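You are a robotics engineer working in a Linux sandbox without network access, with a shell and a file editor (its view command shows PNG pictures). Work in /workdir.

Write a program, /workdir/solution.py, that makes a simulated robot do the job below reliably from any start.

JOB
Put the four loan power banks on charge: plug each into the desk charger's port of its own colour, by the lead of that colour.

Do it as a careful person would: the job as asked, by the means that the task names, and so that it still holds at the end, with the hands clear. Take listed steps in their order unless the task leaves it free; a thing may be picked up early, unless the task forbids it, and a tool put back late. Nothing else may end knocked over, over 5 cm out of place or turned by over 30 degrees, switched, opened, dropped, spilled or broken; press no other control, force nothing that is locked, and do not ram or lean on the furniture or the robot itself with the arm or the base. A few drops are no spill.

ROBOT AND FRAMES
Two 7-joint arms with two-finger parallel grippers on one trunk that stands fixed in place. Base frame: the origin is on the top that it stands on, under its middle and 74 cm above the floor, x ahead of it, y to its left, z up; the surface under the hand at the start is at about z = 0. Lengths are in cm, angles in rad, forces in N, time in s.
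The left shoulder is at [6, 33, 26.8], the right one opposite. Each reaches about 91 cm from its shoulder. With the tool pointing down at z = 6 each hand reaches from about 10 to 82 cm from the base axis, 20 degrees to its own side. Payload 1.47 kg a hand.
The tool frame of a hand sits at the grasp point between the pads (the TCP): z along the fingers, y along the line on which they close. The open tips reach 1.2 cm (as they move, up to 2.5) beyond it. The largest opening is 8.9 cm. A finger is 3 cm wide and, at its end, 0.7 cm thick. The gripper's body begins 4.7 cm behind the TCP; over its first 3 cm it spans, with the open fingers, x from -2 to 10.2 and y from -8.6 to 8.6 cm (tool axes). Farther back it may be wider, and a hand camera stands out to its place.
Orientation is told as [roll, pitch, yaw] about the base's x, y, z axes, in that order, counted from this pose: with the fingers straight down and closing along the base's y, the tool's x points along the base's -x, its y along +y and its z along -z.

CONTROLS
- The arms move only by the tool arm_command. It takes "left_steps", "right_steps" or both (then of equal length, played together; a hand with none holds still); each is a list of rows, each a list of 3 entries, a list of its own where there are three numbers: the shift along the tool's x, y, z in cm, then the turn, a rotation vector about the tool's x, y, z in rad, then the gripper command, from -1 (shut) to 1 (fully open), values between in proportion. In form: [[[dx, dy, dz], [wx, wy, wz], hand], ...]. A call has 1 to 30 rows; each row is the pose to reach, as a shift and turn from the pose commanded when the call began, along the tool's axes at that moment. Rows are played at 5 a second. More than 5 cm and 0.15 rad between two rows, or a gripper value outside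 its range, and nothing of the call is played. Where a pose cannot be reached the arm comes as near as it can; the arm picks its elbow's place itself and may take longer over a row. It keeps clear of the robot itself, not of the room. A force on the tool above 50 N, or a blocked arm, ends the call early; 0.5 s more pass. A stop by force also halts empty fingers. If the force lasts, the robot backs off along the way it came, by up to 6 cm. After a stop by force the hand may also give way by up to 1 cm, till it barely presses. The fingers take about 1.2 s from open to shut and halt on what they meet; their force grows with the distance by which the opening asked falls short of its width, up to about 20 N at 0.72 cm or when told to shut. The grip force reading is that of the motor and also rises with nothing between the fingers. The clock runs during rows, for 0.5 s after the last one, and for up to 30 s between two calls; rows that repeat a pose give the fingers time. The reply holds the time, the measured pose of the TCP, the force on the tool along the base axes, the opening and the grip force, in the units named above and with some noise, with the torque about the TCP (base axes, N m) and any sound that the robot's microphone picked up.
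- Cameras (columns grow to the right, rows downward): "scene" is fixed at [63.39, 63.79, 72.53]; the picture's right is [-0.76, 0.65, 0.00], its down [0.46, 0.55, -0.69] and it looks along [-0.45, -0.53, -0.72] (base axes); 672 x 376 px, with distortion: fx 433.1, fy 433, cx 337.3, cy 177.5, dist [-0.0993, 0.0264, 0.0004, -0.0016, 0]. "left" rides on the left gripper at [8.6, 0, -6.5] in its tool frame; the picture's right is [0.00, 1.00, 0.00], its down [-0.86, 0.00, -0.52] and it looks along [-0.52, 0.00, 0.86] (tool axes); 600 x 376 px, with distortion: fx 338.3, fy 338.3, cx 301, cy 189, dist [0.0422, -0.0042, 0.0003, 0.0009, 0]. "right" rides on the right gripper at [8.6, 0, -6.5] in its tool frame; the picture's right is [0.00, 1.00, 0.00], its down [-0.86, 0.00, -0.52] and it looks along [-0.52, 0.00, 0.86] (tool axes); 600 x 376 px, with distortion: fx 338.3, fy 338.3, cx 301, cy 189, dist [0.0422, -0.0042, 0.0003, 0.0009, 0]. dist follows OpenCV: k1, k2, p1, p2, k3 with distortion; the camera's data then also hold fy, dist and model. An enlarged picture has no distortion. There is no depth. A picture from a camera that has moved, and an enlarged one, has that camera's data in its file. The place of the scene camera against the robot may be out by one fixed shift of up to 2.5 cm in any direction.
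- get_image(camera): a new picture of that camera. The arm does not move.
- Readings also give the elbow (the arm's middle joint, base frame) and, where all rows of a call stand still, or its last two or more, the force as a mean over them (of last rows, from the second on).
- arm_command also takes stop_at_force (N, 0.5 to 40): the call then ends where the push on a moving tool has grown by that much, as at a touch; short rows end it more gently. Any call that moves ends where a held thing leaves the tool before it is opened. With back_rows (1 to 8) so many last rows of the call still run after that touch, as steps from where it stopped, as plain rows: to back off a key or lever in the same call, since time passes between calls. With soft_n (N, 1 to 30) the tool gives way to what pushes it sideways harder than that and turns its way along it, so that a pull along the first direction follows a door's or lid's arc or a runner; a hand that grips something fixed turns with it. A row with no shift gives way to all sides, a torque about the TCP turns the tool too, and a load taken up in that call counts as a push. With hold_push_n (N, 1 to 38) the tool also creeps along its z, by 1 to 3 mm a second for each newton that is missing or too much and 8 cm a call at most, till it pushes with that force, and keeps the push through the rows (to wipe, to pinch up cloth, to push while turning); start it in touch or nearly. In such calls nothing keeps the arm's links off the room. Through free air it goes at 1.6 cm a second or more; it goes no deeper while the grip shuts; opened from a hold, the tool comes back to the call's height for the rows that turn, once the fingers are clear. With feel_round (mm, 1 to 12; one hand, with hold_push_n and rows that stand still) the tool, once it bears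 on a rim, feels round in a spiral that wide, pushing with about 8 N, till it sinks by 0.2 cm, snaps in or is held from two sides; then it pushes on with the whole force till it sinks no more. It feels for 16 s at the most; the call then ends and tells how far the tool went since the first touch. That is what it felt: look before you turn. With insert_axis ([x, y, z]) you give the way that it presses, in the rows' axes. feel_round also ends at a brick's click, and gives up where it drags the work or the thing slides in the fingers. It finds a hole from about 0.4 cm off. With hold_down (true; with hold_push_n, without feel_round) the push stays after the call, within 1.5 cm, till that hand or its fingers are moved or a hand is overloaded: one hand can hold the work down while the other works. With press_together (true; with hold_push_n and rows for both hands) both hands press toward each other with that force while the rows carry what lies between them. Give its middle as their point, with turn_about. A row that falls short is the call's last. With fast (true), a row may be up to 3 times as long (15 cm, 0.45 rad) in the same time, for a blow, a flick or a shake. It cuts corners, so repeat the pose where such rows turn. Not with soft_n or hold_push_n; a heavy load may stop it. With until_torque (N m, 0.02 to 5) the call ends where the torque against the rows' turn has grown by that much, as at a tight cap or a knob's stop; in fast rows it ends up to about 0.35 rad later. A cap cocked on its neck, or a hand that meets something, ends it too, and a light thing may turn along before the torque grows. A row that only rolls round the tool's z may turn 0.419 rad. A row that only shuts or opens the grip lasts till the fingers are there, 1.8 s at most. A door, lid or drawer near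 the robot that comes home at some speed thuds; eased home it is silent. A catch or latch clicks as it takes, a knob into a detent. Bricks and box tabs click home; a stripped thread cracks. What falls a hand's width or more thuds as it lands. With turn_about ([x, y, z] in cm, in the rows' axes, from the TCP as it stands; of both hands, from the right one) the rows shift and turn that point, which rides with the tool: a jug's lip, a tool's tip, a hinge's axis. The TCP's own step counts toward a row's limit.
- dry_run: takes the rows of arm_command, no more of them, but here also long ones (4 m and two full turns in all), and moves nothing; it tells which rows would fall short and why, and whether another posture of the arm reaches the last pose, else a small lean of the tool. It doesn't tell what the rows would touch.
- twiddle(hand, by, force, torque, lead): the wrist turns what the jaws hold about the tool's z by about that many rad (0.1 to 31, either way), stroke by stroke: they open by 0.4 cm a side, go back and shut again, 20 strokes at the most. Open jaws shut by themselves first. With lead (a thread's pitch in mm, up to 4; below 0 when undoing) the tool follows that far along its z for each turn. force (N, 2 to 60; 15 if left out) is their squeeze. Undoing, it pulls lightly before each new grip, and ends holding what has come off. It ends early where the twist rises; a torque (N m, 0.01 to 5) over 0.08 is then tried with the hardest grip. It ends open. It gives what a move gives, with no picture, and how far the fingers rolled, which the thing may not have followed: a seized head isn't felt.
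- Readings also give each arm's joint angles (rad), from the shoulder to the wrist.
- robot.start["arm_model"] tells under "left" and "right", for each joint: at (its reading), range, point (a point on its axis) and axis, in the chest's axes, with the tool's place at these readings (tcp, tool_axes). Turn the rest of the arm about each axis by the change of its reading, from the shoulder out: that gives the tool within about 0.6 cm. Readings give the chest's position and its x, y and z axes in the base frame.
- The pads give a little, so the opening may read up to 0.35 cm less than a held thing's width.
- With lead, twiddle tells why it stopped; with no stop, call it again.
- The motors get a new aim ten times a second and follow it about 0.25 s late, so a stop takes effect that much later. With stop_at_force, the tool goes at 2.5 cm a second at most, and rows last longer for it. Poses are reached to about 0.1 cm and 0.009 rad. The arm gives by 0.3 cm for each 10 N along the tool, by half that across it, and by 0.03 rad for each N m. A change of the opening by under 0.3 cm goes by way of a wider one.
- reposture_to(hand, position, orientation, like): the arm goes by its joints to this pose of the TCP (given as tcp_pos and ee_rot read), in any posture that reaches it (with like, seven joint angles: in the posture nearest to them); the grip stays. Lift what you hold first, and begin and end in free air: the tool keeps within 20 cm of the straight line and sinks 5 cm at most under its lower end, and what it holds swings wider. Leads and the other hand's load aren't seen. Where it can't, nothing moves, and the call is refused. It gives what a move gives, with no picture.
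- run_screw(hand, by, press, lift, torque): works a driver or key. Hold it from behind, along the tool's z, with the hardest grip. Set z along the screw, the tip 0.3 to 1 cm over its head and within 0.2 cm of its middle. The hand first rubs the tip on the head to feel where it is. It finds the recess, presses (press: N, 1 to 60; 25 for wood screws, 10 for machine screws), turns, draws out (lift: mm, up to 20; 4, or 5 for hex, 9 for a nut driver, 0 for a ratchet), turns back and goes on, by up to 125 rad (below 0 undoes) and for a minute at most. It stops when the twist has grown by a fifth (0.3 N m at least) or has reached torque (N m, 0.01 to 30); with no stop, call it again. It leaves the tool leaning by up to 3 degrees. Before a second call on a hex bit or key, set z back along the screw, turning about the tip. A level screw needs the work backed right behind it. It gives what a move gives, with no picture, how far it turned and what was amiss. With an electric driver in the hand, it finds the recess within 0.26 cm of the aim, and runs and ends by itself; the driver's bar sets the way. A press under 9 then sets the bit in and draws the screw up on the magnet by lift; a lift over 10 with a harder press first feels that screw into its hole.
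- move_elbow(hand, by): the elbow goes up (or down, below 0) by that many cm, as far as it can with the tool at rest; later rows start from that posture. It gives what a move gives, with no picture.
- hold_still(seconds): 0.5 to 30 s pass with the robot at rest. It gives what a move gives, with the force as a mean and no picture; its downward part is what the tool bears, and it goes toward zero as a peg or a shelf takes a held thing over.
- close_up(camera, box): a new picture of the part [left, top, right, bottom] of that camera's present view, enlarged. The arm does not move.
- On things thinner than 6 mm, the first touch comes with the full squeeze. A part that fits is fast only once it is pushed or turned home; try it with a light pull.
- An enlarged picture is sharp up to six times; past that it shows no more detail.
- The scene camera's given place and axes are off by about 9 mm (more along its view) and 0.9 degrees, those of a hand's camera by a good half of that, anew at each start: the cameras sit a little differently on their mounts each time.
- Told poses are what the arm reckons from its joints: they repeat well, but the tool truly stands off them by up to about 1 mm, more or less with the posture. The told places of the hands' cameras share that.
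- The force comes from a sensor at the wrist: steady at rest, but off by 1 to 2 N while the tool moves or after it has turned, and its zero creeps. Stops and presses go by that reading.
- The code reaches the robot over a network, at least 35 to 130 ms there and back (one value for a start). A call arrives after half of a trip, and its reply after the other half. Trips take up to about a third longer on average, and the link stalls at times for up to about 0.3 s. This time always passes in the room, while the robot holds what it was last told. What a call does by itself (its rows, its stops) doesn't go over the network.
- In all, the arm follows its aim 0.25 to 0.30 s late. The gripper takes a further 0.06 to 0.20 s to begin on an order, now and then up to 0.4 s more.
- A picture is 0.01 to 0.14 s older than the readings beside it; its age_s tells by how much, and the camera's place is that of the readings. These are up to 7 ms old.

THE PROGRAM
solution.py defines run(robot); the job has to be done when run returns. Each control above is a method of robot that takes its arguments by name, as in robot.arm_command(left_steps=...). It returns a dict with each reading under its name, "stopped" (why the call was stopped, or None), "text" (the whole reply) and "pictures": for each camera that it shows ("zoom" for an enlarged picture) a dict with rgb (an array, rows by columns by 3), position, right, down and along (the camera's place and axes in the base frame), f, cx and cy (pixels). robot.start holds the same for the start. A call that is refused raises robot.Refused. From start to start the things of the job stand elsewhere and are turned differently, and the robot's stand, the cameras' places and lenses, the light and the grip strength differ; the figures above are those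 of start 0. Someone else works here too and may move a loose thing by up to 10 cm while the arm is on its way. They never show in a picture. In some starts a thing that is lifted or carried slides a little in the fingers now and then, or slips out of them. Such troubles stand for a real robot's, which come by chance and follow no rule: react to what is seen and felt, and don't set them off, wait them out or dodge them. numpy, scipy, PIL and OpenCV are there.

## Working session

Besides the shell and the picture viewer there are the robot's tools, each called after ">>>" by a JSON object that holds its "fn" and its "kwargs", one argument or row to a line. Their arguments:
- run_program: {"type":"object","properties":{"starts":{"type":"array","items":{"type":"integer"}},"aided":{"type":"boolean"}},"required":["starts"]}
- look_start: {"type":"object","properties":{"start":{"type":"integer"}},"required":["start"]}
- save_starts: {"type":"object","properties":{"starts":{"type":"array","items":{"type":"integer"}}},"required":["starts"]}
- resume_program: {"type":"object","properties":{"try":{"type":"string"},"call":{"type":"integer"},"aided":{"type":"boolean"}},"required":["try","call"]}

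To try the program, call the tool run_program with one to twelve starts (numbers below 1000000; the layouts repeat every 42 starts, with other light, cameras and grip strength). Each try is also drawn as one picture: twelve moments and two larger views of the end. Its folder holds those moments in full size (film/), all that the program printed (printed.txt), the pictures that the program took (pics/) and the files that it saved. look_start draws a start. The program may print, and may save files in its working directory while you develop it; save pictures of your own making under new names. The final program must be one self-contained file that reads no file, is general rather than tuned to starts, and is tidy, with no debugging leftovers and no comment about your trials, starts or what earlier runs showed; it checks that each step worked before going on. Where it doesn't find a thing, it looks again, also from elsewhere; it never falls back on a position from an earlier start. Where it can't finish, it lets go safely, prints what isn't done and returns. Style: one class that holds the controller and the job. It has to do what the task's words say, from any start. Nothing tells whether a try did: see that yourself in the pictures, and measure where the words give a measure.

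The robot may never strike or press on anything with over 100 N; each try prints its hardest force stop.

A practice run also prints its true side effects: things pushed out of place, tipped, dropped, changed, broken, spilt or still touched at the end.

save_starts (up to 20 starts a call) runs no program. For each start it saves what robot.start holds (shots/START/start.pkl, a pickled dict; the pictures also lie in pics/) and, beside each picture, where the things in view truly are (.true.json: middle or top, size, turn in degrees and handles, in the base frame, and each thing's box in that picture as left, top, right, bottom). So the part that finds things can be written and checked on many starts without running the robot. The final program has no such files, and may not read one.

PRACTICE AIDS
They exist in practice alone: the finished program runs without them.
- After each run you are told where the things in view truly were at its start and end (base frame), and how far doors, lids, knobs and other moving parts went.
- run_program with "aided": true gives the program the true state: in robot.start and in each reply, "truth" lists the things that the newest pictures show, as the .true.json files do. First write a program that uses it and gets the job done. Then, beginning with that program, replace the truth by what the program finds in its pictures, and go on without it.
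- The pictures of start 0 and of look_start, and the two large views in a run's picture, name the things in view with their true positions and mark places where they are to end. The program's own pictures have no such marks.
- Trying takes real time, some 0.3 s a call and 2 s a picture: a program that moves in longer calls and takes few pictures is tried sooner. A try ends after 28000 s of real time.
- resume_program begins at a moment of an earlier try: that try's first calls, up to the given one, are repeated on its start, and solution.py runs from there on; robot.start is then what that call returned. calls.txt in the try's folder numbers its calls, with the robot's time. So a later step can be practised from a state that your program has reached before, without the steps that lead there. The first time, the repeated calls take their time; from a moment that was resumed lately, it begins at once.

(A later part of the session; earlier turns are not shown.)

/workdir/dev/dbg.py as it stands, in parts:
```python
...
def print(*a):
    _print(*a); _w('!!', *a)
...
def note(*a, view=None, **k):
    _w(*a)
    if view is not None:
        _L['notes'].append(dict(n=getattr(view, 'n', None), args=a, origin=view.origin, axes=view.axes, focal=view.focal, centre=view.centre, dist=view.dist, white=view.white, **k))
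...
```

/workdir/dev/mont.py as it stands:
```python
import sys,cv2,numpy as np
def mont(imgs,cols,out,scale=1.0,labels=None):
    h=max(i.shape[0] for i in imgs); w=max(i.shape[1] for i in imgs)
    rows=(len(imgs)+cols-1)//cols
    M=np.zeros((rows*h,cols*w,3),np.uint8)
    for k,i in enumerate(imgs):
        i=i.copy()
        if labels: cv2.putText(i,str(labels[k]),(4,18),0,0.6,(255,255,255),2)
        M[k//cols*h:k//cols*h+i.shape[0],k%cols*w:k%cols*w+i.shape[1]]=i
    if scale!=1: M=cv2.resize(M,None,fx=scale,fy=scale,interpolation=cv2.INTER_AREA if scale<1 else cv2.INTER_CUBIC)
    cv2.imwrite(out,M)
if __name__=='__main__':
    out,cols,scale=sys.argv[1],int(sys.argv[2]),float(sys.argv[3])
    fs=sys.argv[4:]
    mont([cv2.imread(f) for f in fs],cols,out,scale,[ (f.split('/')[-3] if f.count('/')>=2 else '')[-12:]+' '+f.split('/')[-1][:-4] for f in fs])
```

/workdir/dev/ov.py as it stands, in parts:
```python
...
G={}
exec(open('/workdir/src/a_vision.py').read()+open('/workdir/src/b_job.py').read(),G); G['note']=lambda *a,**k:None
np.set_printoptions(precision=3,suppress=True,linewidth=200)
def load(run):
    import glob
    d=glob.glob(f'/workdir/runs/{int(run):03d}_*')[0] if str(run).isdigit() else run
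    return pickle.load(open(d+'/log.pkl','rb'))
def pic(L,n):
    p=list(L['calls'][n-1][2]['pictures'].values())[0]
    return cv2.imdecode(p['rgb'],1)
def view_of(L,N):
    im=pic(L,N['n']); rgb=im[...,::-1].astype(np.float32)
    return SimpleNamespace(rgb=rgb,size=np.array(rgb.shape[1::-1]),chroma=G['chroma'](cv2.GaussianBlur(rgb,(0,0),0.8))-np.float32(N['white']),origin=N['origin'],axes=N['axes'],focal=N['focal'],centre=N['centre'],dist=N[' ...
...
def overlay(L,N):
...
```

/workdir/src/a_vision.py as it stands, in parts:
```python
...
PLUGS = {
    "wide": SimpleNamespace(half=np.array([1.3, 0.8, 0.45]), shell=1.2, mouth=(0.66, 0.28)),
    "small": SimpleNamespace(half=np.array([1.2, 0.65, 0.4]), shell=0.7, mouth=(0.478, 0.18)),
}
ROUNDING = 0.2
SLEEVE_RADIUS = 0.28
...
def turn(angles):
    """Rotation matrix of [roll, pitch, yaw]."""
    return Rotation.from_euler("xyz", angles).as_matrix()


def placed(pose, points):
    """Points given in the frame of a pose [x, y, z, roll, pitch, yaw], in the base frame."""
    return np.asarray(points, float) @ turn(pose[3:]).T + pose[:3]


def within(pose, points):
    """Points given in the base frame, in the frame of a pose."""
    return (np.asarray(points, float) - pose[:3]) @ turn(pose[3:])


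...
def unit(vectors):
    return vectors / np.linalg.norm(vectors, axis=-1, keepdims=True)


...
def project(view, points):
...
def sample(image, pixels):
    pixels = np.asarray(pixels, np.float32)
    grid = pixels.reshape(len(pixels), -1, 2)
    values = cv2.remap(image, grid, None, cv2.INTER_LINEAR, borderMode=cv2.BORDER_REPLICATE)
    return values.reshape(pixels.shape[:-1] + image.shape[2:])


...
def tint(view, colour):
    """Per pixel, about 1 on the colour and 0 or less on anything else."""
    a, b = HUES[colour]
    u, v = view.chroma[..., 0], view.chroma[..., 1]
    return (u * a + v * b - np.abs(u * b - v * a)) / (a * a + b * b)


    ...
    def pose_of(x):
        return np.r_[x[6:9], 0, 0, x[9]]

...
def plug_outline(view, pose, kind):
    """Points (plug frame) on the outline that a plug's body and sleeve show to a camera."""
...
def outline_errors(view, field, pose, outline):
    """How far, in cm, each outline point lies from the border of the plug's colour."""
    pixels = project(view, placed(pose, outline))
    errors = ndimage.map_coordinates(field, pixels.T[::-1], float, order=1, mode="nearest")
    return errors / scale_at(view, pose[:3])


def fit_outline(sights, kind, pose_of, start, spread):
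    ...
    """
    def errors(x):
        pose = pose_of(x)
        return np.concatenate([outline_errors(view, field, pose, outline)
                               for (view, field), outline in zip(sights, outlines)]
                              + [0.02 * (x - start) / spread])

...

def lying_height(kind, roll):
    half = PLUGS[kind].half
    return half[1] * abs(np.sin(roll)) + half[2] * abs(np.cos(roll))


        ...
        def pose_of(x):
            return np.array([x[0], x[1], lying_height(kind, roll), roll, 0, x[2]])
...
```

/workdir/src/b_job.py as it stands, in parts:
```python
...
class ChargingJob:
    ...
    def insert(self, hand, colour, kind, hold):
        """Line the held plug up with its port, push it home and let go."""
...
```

View /workdir/v/ov.png

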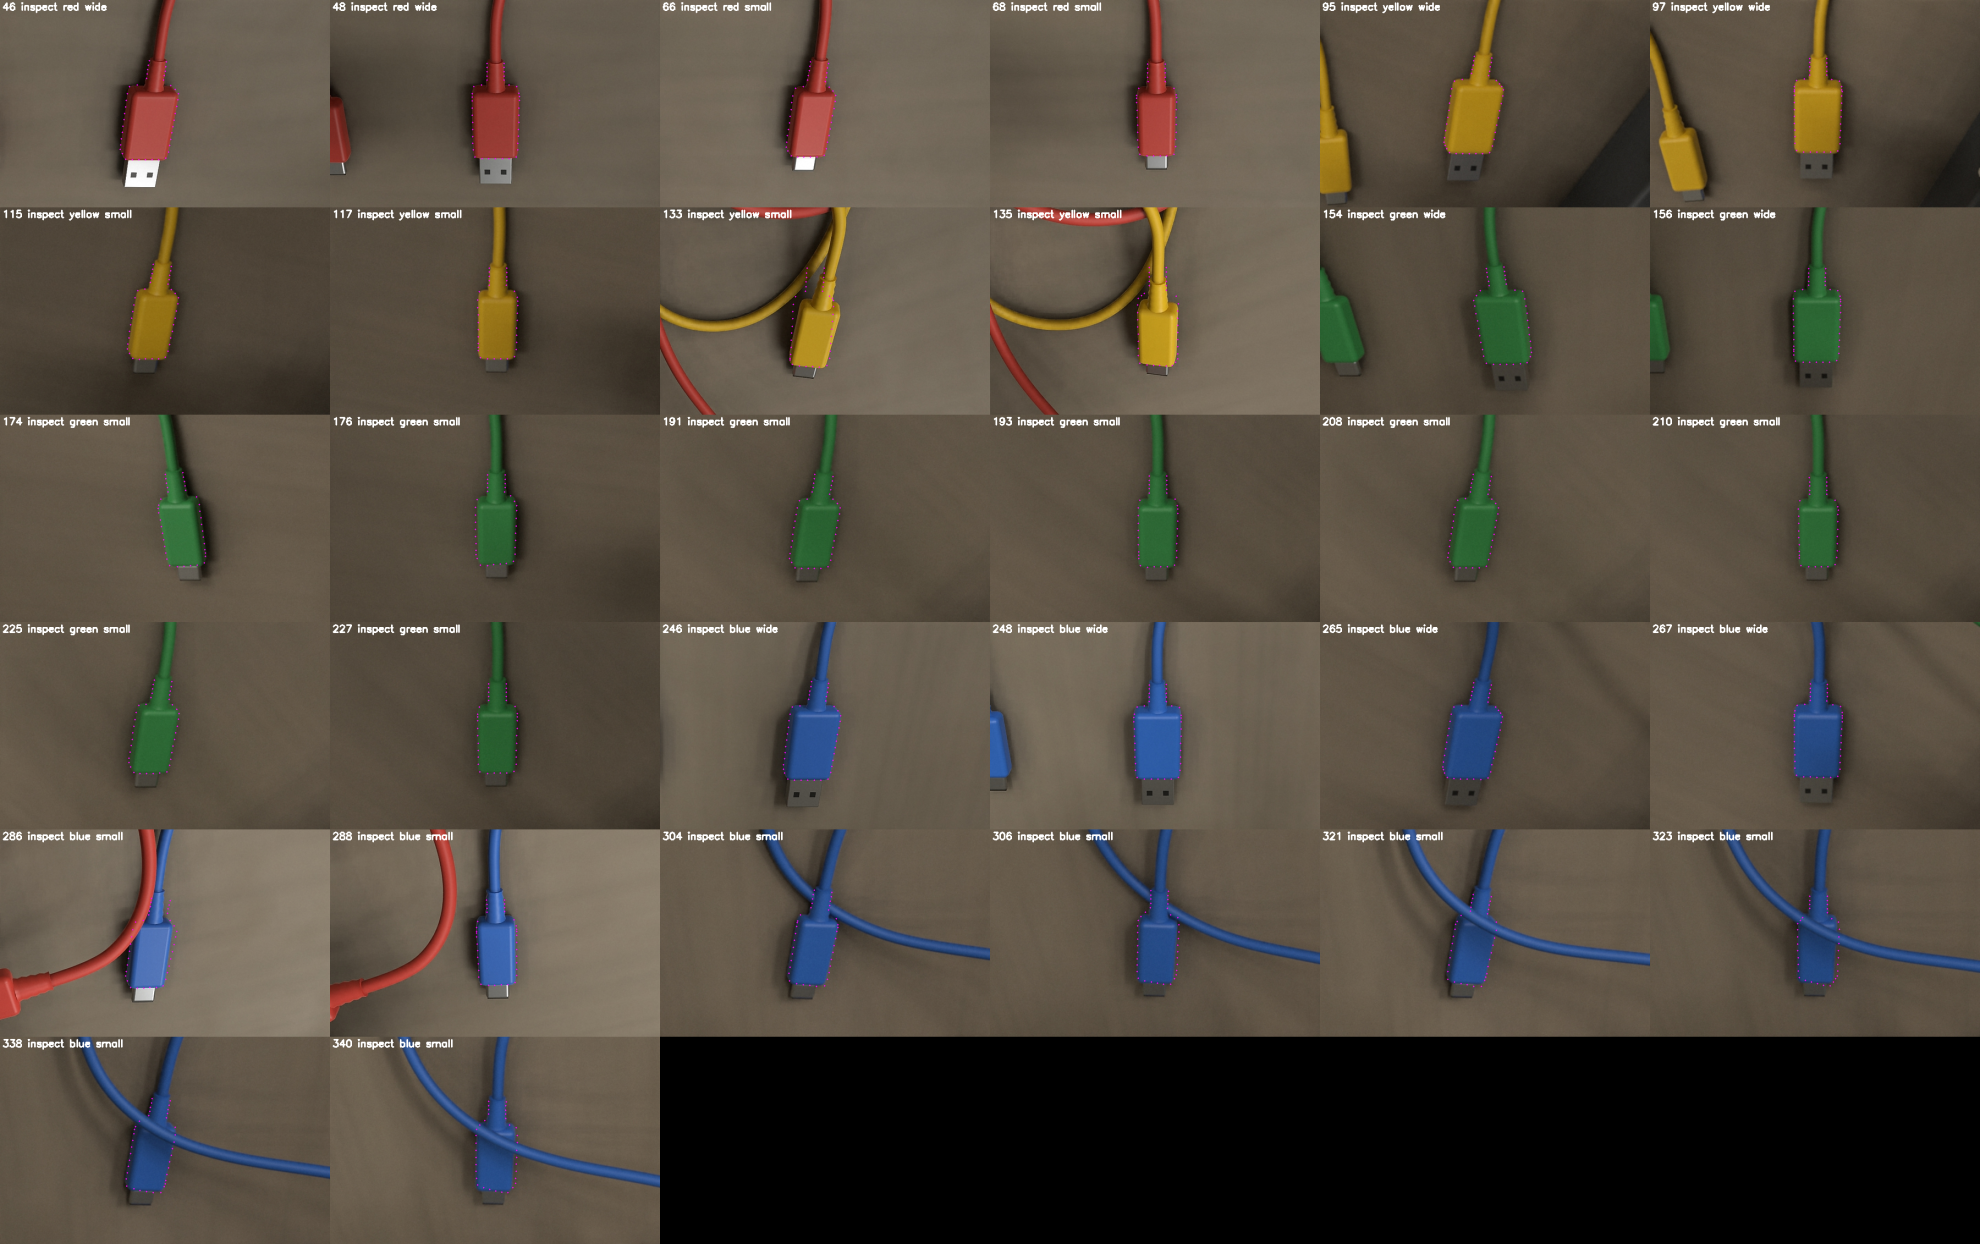

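```bash
cd /workdir && cat > dev/th.py <<'E'
import sys; sys.path.insert(0,'/workdir/dev')
from ov import *
L=load(sys.argv[1])
for N in L['notes']:
    if N['args'][0]=='hold':
        r=L['calls'][N['n']-1][2]
        if '-v' in sys.argv: print(r.get('truth')); break
E
python3 dev/th.py 13 -v | cut -c1-1500
```

```text
[{'name': 'blue charging lead', 'centre': [25.2, 37.8, 0.2], 'corners': [[20.7, 31.8, 0.2], [34.0, 34.4, 0.4], [34.1, 40.4, 0.5], [21.2, 44.2, 0.2]], 'top_z': 0.5}, {'name': 'wide blue plug', 'centre': [36.9, 40.2, 0.5], 'size': [1.6, 0.9, 3.8], 'yaw': -93.0, 'tilt': 90, 'foot_top_z': [0.0, 0.9]}, {'name': 'small blue plug', 'centre': [36.5, 34.3, 0.4], 'size': [1.3, 0.8, 3.1], 'yaw': -93.0, 'tilt': 90, 'foot_top_z': [0.0, 0.8]}, {'name': 'red charging lead', 'centre': [29.5, 3.6, 1.1], 'corners': [[26.1, -1.2, 0.2], [35.5, 1.6, 4.2], [29.6, 13.8, 0.4], [23.2, 3.1, 0.6]], 'top_z': 4.2}, {'name': 'wide red plug', 'centre': [38.3, 1.6, 4.1], 'size': [1.6, 0.9, 3.8], 'yaw': -90.0, 'tilt': 89, 'foot_top_z': [3.7, 4.6]}, {'name': 'small red plug', 'centre': [29.6, 16.2, 0.4], 'size': [1.3, 0.8, 3.1], 'yaw': 0.0, 'tilt': 90, 'foot_top_z': [0.0, 0.8]}, {'name': 'yellow charging lead', 'centre': [30.4, -1.2, 0.3], 'corners': [[32.7, -10.6, 0.4], [37.6, -6.8, 0.5], [33.1, 5.8, 0.2], [22.8, -1.6, 0.5]], 'top_z': 0.6}, {'name': 'wide yellow plug', 'centre': [39.0, -9.3, 0.5], 'size': [1.6, 0.9, 3.8], 'yaw': -150.0, 'tilt': 90, 'foot_top_z': [0.0, 0.9]}, {'name': 'small yellow plug', 'centre': [34.0, -12.7, 0.4], 'size': [1.3, 0.8, 3.1], 'yaw': -147.0, 'tilt': 90, 'foot_top_z': [0.0, 0.8]}, {'name': 'green charging lead', 'centre': [24.6, -42.2, 0.2], 'corners': [[20.9, -48.8, 0.2], [33.8, -44.5, 0.4], [33.1, -38.5, 0.5], [19.8, -36.5, 0.2]], 'top_z': 0.5}, {'name':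 'wide green plug', 'c
```

```bash
cd /workdir && cat > dev/th.py <<'E'
import sys; sys.path.insert(0,'/workdir/dev')
from ov import *
def true_pose(r,colour,kind):
    for t in r.get('truth',[]):
        if t['name']==f'{kind} {colour} plug':
            yaw=np.radians(t['yaw']+90); pitch=np.radians(90-t['tilt'])
            d=np.array([np.cos(yaw)*np.cos(pitch),np.sin(yaw)*np.cos(pitch),-np.sin(pitch)])
            return np.r_[np.array(t['centre'])-d*G['PLUGS'][kind].shell/2,0,pitch,yaw]
if __name__=='__main__':
  for run in sys.argv[1:]:
    L=load(run)
    for N in L['notes']:
        if N['args'][0]=='hold':
            r=L['calls'][N['n']-1][2]; _,c,k=N['args'][:3]
            T=true_pose(r,c,k)
            if T is None: print(N['n'],'no truth'); continue
            pose,exp=N['data'][:2]
            th=np.r_[G['within'](pose,T[:3]),T[4]-pose[4]]
            print(run,N['n'],c,k,'true',th,'prior err',exp-th,'meas err',N['args'][3]-th)
E
python3 dev/th.py 13
```

```text
13 53 red wide true [ 0.734 -0.054 -2.306 -0.002] prior err [ 0.012  0.054  0.131 -0.017] meas err [0.096 0.035 0.098 0.035]
13 73 red small true [ 0.807 -0.033 -2.272  0.002] prior err [0.123 0.033 0.025 0.015] meas err [0.258 0.055 0.024 0.117]
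13 102 yellow wide true [ 0.695 -0.011 -2.155 -0.01 ] prior err [ 0.034  0.011 -0.124  0.019] meas err [ 0.233 -0.009 -0.372 -0.009]
13 122 yellow small true [ 0.681  0.051 -2.199 -0.013] prior err [ 0.17  -0.051 -0.134  0.022] meas err [ 0.725 -0.013 -0.698 -0.053]
13 140 yellow small true [ 0.694 -0.011 -2.128  0.219] prior err [ 0.235  0.011 -0.353 -0.489] meas err [ 0.57   0.005 -0.35  -0.068]
13 161 green wide true [ 0.771  0.061 -2.177 -0.008] prior err [-0.057 -0.061 -0.03   0.019] meas err [ 0.22  -0.027 -0.268  0.016]
13 181 green small true [ 0.808  0.047 -2.239  0.011] prior err [ 0.068 -0.047 -0.141  0.021] meas err [ 0.333 -0.054 -0.425 -0.015]
13 198 green small true [ 0.878 -0.013 -2.235 -0.007] prior err [-0.042  0.013 -0.094  0.019] meas err [ 0.434  0.054 -0.434  0.031]
13 215 green small true [ 0.901  0.063 -2.275  0.   ] prior err [-0.025 -0.063 -0.127  0.038] meas err [ 0.482 -0.042 -0.527  0.041]
13 232 green small true [ 0.883  0.005 -2.191 -0.004] prior err [ 0.002 -0.005 -0.099  0.037] meas err [ 0.203  0.023 -0.22   0.076]
13 254 blue wide true [ 0.671 -0.038 -2.311 -0.057] prior err [0.066 0.038 0.084 0.066] meas err [ 0.37   0.043 -0.241  0.004]
13 272 blue wide true [ 1.896  0.046 -2.111 -0.014] prior err [-1.155 -0.046 -0.131  0.043] meas err [-0.902 -0.032 -0.401 -0.022]
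13 293 blue small true [ 1.404 -0.01  -2.499  0.003] prior err [-0.571  0.01   0.288  0.175] meas err [ 0.404 -0.025 -0.567  0.118]
13 311 blue small true [ 1.695  0.037 -2.39  -0.   ] prior err [-0.85  -0.037 -0.233 -0.034] meas err [ 0.006 -0.051 -0.738  0.038]
13 328 blue small true [ 1.711  0.037 -2.658 -0.078] prior err [-0.93  -0.037 -0.005  0.158] meas err [ 0.044 -0.011 -0.274 -0.09 ]
13 345 blue small true [ 1.74   0.092 -2.595  0.   ] prior err [-0.967 -0.092 -0.238  0.033] meas err [-0.052 -0.073 -0.521  0.129]
```

```bash
cd /workdir && cat > /tmp/t.py <<'E'
import sys; sys.path.insert(0,'/workdir/dev')
from ov import *
L=load(13); ims=[]
for N in L['notes']:
    if N['args'][0]=='hold' and N['n'] in (53,73,122,140,161,215,293,311,328):
        v,im=view_of(L,N); c=N['args'][1]
        out=[im[:,180:420]]
        for off in (8,2):
            lg=np.log(cv2.GaussianBlur(v.rgb,(0,0),1.0)+off); v.chroma=lg[...,::2]-lg[...,1:2]-np.float32(v.white)
            t=G['tint'](v,c)
            out.append(cv2.applyColorMap(np.clip(t/1.5*255,0,255).astype(np.uint8),cv2.COLORMAP_TURBO)[:,180:420])
        ims.append(np.hstack(out))
mont(ims,3,'/workdir/v/t.png',0.9)
E
python3 /tmp/t.py
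```

```text
(no output)
```

View /workdir/v/t.png

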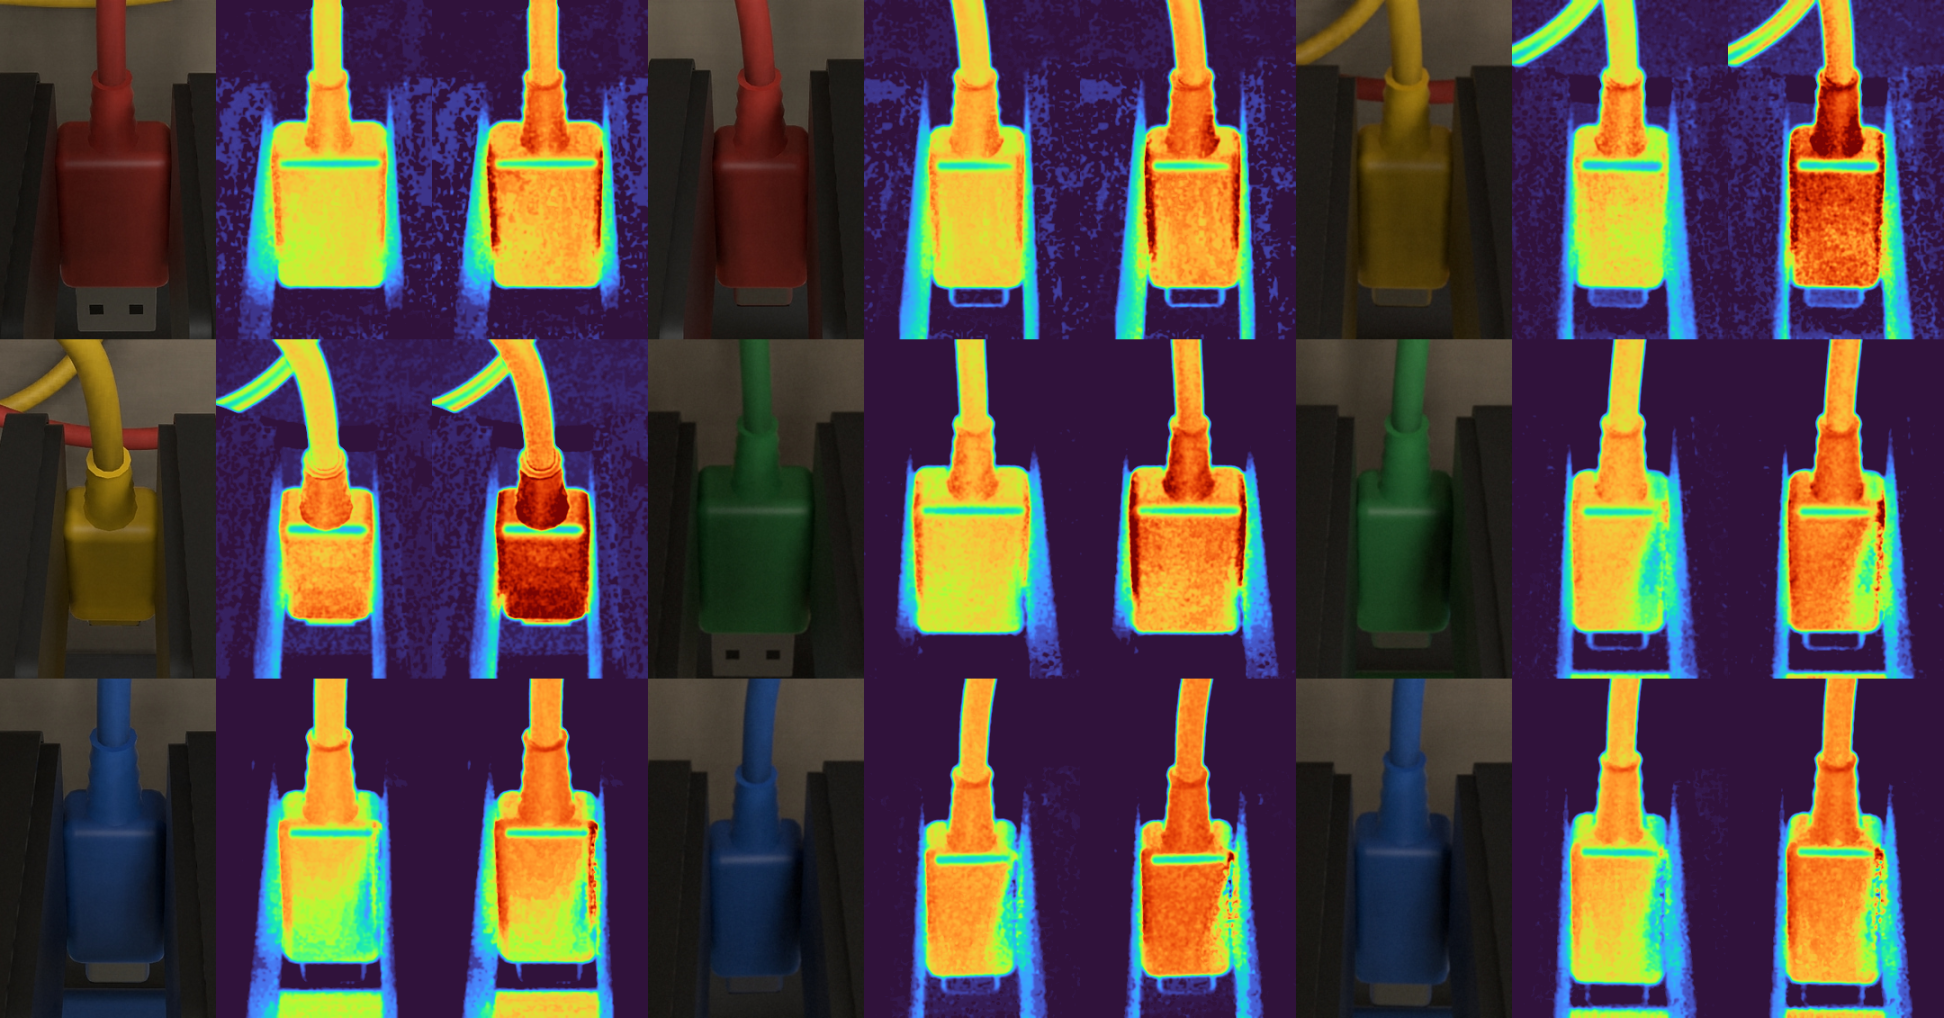

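```bash
cd /workdir && python3 - <<'E'
s=open('src/a_vision.py').read()
old=s[s.index("    def errors(x):\n        pose = pose_of(x)"):s.index("def lying_height")]
new='''    def misfits(x):
        pose = pose_of(x)
        return np.concatenate([outline_errors(view, field, pose, outline)
                               for (view, field), outline in zip(sights, outlines)])

    def errors(x):
        scaled = misfits(x) / tolerance
        return np.r_[np.sign(scaled) * np.sqrt(np.log1p(scaled ** 2)), (x - start) / spread]

    x = start = np.array(start, float)
    for tolerance in (0.1, 0.03):
        outlines = [plug_outline(view, pose_of(x), kind) for view, _ in sights]
        x = least_squares(errors, x, max_nfev=25, ftol=1e-3).x
    return x, np.minimum(np.abs(misfits(x)), 0.15).mean()


'''
s=s.replace(old,new)
s+='''

def fit_hold(view, hand_pose, colour, kind, expected, felt=False):
    """Place (hand frame) and pitch of a held plug from its front and rear edges, or None.

    One camera cannot tell how far away the plug is: that is kept as expected or,
    if the plug's forward place was felt, follows from it.
    """
    cell = 0.01
    half = PLUGS[kind].half
    eye = within(hand_pose, view.origin)
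    ray = unit((expected[:3] - eye) * [1, 0, 1])
    across = np.cross(ray, [0, 1, 0])
    forward, sideways = np.arange(-2.2, 2.2, cell), np.arange(-1.2, 1.2, cell)
    plane = expected[:3] * [1, 0, 1] + forward[:, None, None] * across + sideways[:, None] * [0, 1, 0]
    image = np.clip(sample(tint(view, colour), project(view, placed(hand_pose, plane))), 0, 1)

    def borders(places, rising, falling, least, most):
        rise, fall = (np.convolve(profile, np.repeat([1, 0, -1], [6, 1, 6]) / 6, "valid")
                      for profile in (rising, -falling))
        places = places[6:-6]
        span = places - places[:, None]
        strength = np.outer(rise.clip(0), fall.clip(0)) * ((span > least) & (span < most))
        return places[list(np.unravel_index(strength.argmax(), strength.shape))], strength.max()

    shoulders = image[:, np.abs(np.abs(sideways) - half[1] + 0.17) < 0.04].mean(1)
    ends, strength = borders(forward, shoulders, image[:, np.abs(sideways) < 0.35].mean(1),
                             half[0], 2.2 * half[0])
    rear = image[np.abs(forward - ends[0] - 0.25) < 0.1].mean(0)
    flanks, _ = borders(sideways, rear, rear, 1.9 * half[1], 2.3 * half[1])
    note("edges", ends, flanks, strength)  #DBG
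    if strength < 0.08:
        return None

    def hold_of(x):
        place = expected[:3] + x[0] * (np.array([0, 0, 1]) if felt else across)
        return np.array([place[0], np.clip(flanks.mean(), -0.1, 0.1), place[2], x[1]])

    def errors(x):
        corner = turn([0, x[1], 0]) @ ((half - ROUNDING) * [1, 0, 1]) + ROUNDING * across
        sight = hold_of(x)[:3] + [-corner, corner] - eye
        return sight @ across / (sight @ ray) * ((expected[:3] - eye) @ ray) - ends

    return hold_of(least_squares(errors, np.zeros(2)).x)
'''
open('src/a_vision.py','w').write(s)
E
cat > dev/th.py <<'E'
import sys; sys.path.insert(0,'/workdir/dev')
from ov import *
def true_pose(r,colour,kind,near_yaw=0):
    for t in r.get('truth',[]):
        if t['name']==f'{kind} {colour} plug':
            yaw=np.radians(t['yaw']+90); pitch=np.radians(90-t.get('tilt',0))
            if abs(G['wrapped'](yaw-near_yaw))>np.pi/2: yaw=G['wrapped'](yaw+np.pi); pitch=-pitch
            d=np.array([np.cos(yaw)*np.cos(pitch),np.sin(yaw)*np.cos(pitch),-np.sin(pitch)])
            return np.r_[np.array(t['centre'])-d*G['PLUGS'][kind].shell/2,0,pitch,yaw]
if __name__=='__main__':
  for run in sys.argv[1:]:
    if run[0]=='-': continue
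    L=load(run)
    for N in L['notes']:
        if N['args'][0]=='hold':
            r=L['calls'][N['n']-1][2]; _,c,k=N['args'][:3]
            T=true_pose(r,c,k)
            if T is None: print(N['n'],'no truth'); continue
            pose,exp=N['data'][:2]
            th=np.r_[G['within'](pose,T[:3]),T[4]-pose[4]]
            ed=[]; G['note']=lambda *a,**k: ed.extend(a[1:])
            h=G['fit_hold'](view_of(L,N)[0],pose,c,k,*N['data'][1:])
            print(run,N['n'],c,k,'true',th,'prior err',exp-th,'meas err',None if h is None else h-th,'w %.2f s %.2f'%(np.ptp(ed[1]),ed[2]))
E
python3 dev/th.py 13
```

```text
13 53 red wide true [ 0.734 -0.054 -2.306 -0.002] prior err [ 0.012  0.054  0.131 -0.017] meas err [0.033 0.079 0.154 0.03 ] w 1.73 s 0.56
13 73 red small true [ 0.807 -0.033 -2.272  0.002] prior err [0.123 0.033 0.025 0.015] meas err [0.133 0.048 0.037 0.006] w 1.29 s 0.51
13 102 yellow wide true [ 0.695 -0.011 -2.155 -0.01 ] prior err [ 0.034  0.011 -0.124  0.019] meas err [-0.     0.001 -0.164  0.023] w 1.64 s 0.41
13 122 yellow small true [ 0.681  0.051 -2.199 -0.013] prior err [ 0.17  -0.051 -0.134  0.022] meas err [ 0.119 -0.011 -0.194  0.009] w 1.28 s 0.40
13 140 yellow small true [ 0.694 -0.011 -2.128  0.219] prior err [ 0.235  0.011 -0.353 -0.489] meas err [ 0.4    0.001 -0.181 -0.048] w 1.32 s 0.43
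13 161 green wide true [ 0.771  0.061 -2.177 -0.008] prior err [-0.057 -0.061 -0.03   0.019] meas err [-0.052 -0.016 -0.024  0.042] w 1.63 s 0.51
13 181 green small true [ 0.808  0.047 -2.239  0.011] prior err [ 0.068 -0.047 -0.141  0.021] meas err [ 0.033  0.023 -0.181 -0.007] w 1.44 s 0.48
13 198 green small true [ 0.878 -0.013 -2.235 -0.007] prior err [-0.042  0.013 -0.094  0.019] meas err [-0.031  0.113 -0.081  0.037] w 1.43 s 0.47
13 215 green small true [ 0.901  0.063 -2.275  0.   ] prior err [-0.025 -0.063 -0.127  0.038] meas err [-0.04   0.037 -0.145  0.018] w 1.42 s 0.45
13 232 green small true [ 0.883  0.005 -2.191 -0.004] prior err [ 0.002 -0.005 -0.099  0.037] meas err [-0.003  0.095 -0.105  0.022] w 1.44 s 0.49
13 254 blue wide true [ 0.671 -0.038 -2.311 -0.057] prior err [0.066 0.038 0.084 0.066] meas err [0.044 0.093 0.061 0.032] w 1.69 s 0.47
13 272 blue wide true [ 0.698  0.049 -2.044  0.056] prior err [ 0.043 -0.049 -0.199 -0.027] meas err [ 0.024 -0.019 -0.22  -0.056] w 1.64 s 0.47
13 293 blue small true [ 0.747 -0.009 -2.257  0.353] prior err [ 0.086  0.009  0.047 -0.174] meas err [ 0.03  -0.026 -0.013 -0.299] w 1.47 s 0.38
13 311 blue small true [ 0.996  0.038 -2.439 -0.07 ] prior err [-0.152 -0.038 -0.184  0.036] meas err [-0.078 -0.078 -0.101  0.1  ] w 1.24 s 0.45
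13 328 blue small true [ 1.031  0.038 -2.494  0.236] prior err [-0.25  -0.038 -0.168 -0.156] meas err [-0.173  0.062 -0.084 -0.253] w 1.37 s 0.43
13 345 blue small true [ 1.042  0.093 -2.546  0.07 ] prior err [-0.269 -0.093 -0.287 -0.037] meas err [-0.087  0.007 -0.088 -0.021] w 1.40 s 0.44
```

```bash
cd /workdir && python3 - <<'E'
s=open('src/a_vision.py').read()
s=s.replace('''    rear = image[np.abs(forward - ends[0] - 0.25) < 0.1].mean(0)
    flanks, _ = borders(sideways, rear, rear, 1.9 * half[1], 2.3 * half[1])
''','''    sleeve = image[np.abs(forward - ends[0] + 0.15) < 0.1].mean(0)
    flanks, _ = borders(sideways, sleeve, sleeve, 1.4 * SLEEVE_RADIUS, 2.6 * SLEEVE_RADIUS)
''').replace("np.clip(flanks.mean(), -0.1, 0.1)","np.clip(flanks.mean(), -0.08, 0.08)")
open('src/a_vision.py','w').write(s)
s=open('dev/th.py').read()
s=s.replace("; pitch=-pitch","")
open('dev/th.py','w').write(s)
E
python3 dev/th.py 13
```

```text
13 53 red wide true [ 0.734 -0.054 -2.306 -0.002] prior err [ 0.012  0.054  0.131 -0.017] meas err [0.033 0.014 0.154 0.03 ] w 0.62 s 0.56
13 73 red small true [ 0.807 -0.033 -2.272  0.002] prior err [0.123 0.033 0.025 0.015] meas err [0.133 0.023 0.037 0.006] w 0.62 s 0.51
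13 102 yellow wide true [ 0.695 -0.011 -2.155 -0.01 ] prior err [ 0.034  0.011 -0.124  0.019] meas err [-0.     0.016 -0.164  0.023] w 0.61 s 0.41
13 122 yellow small true [ 0.681  0.051 -2.199 -0.013] prior err [ 0.17  -0.051 -0.134  0.022] meas err [ 0.119 -0.001 -0.194  0.009] w 0.60 s 0.40
13 140 yellow small true [ 0.694 -0.011 -2.128  0.219] prior err [ 0.235  0.011 -0.353 -0.489] meas err [ 0.4   -0.034 -0.181 -0.048] w 0.65 s 0.43
13 161 green wide true [ 0.771  0.061 -2.177 -0.008] prior err [-0.057 -0.061 -0.03   0.019] meas err [-0.052  0.009 -0.024  0.042] w 0.60 s 0.51
13 181 green small true [ 0.808  0.047 -2.239  0.011] prior err [ 0.068 -0.047 -0.141  0.021] meas err [ 0.033 -0.027 -0.181 -0.007] w 0.62 s 0.48
13 198 green small true [ 0.878 -0.013 -2.235 -0.007] prior err [-0.042  0.013 -0.094  0.019] meas err [-0.031  0.083 -0.081  0.037] w 0.62 s 0.47
13 215 green small true [ 0.901  0.063 -2.275  0.   ] prior err [-0.025 -0.063 -0.127  0.038] meas err [-0.04  -0.008 -0.145  0.018] w 0.61 s 0.45
13 232 green small true [ 0.883  0.005 -2.191 -0.004] prior err [ 0.002 -0.005 -0.099  0.037] meas err [-0.003  0.055 -0.105  0.022] w 0.62 s 0.49
13 254 blue wide true [ 0.671 -0.038 -2.311 -0.057] prior err [0.066 0.038 0.084 0.066] meas err [0.044 0.043 0.061 0.032] w 0.59 s 0.47
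13 272 blue wide true [ 0.697  0.049 -2.086 -0.014] prior err [ 0.044 -0.049 -0.157  0.043] meas err [ 0.025  0.001 -0.178  0.014] w 0.62 s 0.47
13 293 blue small true [ 0.726 -0.009 -2.377  0.003] prior err [0.108 0.009 0.166 0.175] meas err [ 0.051 -0.006  0.106  0.05 ] w 0.59 s 0.38
13 311 blue small true [ 0.995  0.039 -2.415 -0.   ] prior err [-0.151 -0.039 -0.208 -0.034] meas err [-0.077 -0.049 -0.125  0.031] w 0.58 s 0.45
13 328 blue small true [ 1.022  0.038 -2.603 -0.078] prior err [-0.241 -0.038 -0.059  0.158] meas err [-0.165 -0.008  0.026  0.062] w 0.58 s 0.43
13 345 blue small true [ 1.041  0.093 -2.57   0.   ] prior err [-0.268 -0.093 -0.263  0.033] meas err [-0.086 -0.063 -0.063  0.049] w 0.58 s 0.44
```

```bash
cd /workdir && ls runs/013_start0 runs/013_start0/film; ls runs/013_start0/pics | tail -12; python3 dev/mont.py v/t.png 2 1.5 runs/013_start0/pics/015_right.png runs/013_start0/pics/334_right.png runs/013_start0/pics/034_left.png runs/013_start0/pics/282_left.png
```

```text
runs/013_start0:
calls.txt
film
film.png
log.pkl
notes.txt
pics
printed.txt
solution.py

runs/013_start0/film:
00_0s.png
01_25s.png
02_50s.png
03_80s.png
04_102s.png
05_131s.png
06_166s.png
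07_207s.png
08_260s.png
09_341s.png
10_423s.png
11_496s.png
371_zoom.json
371_zoom.png
378_right.json
378_right.png
379_zoom.json
379_zoom.png
382_zoom.json
382_zoom.png
384_zoom.json
384_zoom.png
389_zoom.json
389_zoom.png[ WARN:0@0.033] global loadsave.cpp:275 findDecoder imread_('runs/013_start0/pics/334_right.png'): can't open/read file: check file path/integrity
[ WARN:0@0.033] global loadsave.cpp:275 findDecoder imread_('runs/013_start0/pics/034_left.png'): can't open/read file: check file path/integrity
[ WARN:0@0.033] global loadsave.cpp:275 findDecoder imread_('runs/013_start0/pics/282_left.png'): can't open/read file: check file path/integrity
Traceback (most recent call last):
  File "/workdir/dev/mont.py", line 15, in <module>
    mont([cv2.imread(f) for f in fs],cols,out,scale,[ (f.split('/')[-3] if f.count('/')>=2 else '')[-12:]+' '+f.split('/')[-1][:-4] for f in fs])
    ~~~~^^^^^^^^^^^^^^^^^^^^^^^^^^^^^^^^^^^^^^^^^^^^^^^^^^^^^^^^^^^^^^^^^^^^^^^^^^^^^^^^^^^^^^^^^^^^^^^^^^^^^^^^^^^^^^^^^^^^^^^^^^^^^^^^^^^^^^^^^
  File "/workdir/dev/mont.py", line 3, in mont
    h=max(i.shape[0] for i in imgs); w=max(i.shape[1] for i in imgs)
  File "/workdir/dev/mont.py", line 3, in <genexpr>
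    h=max(i.shape[0] for i in imgs); w=max(i.shape[1] for i in imgs)
          ^^^^^^^
AttributeError: 'NoneType' object has no attribute 'shape'
```

View /workdir/v/t.png

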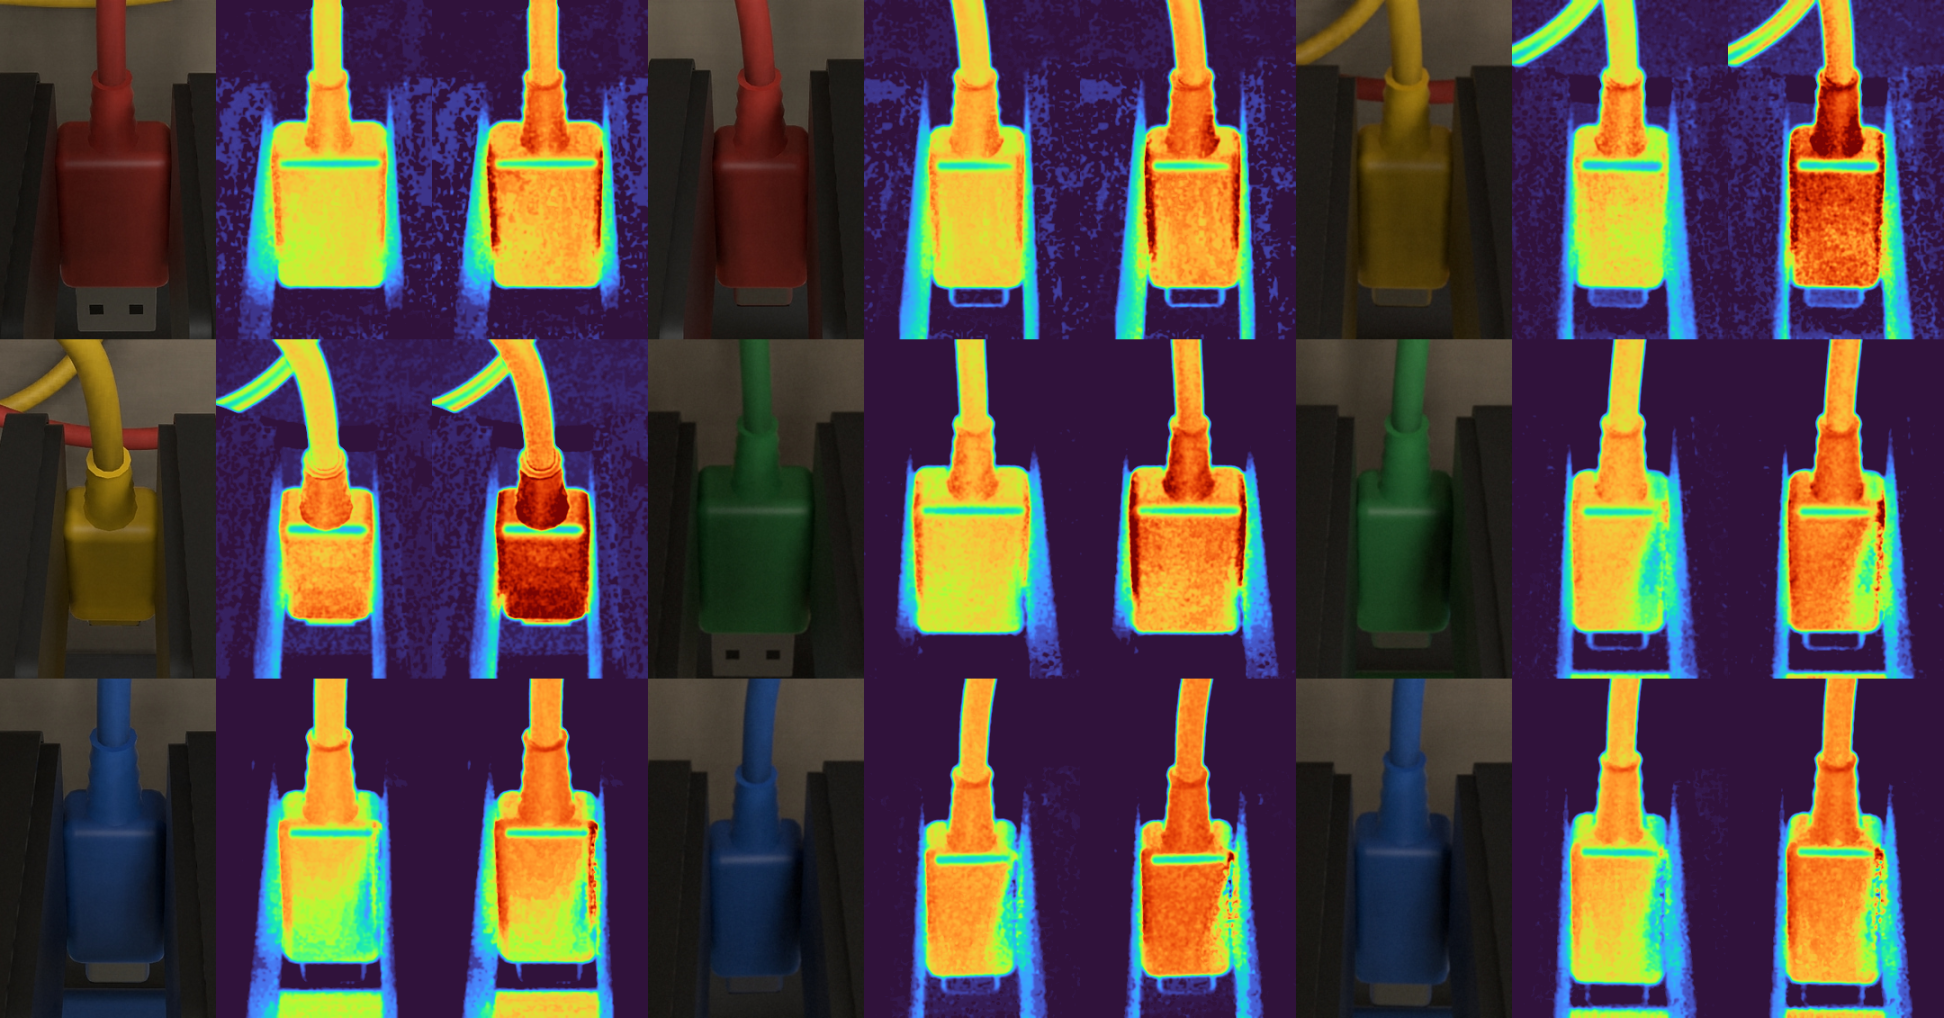

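```bash
cd /workdir && cat > dev/pv.py <<'E'
"""pv.py run cols scale n n n ... | all (get_image pictures)"""
import sys; sys.path.insert(0,'/workdir/dev')
from ov import *
L=load(sys.argv[1]); a=sys.argv[4:]
full=[i+1 for i,c in enumerate(L['calls']) if c[0]=='get_image']
anyp=[i+1 for i,c in enumerate(L['calls']) if c[2]['pictures']]
ns=[]
for x in a:
    if ':' in x: ns+=eval(f'full[{x}]')
    elif '-' in x: lo,hi=map(int,x.split('-')); ns+=[n for n in anyp if lo<=n<=hi]
    else: ns.append(int(x))
def im(n):
    Ns=[N for N in L['notes'] if N['n']==n]
    return overlay(L,Ns[-1]) if Ns else pic(L,n)
mont([im(n) for n in ns],int(sys.argv[2]),'/workdir/v/t.png',float(sys.argv[3]),ns); print(ns)
E
python3 dev/pv.py 13 2 1.5 15 334 34 282
```

```text
[15, 334, 34, 282]
```

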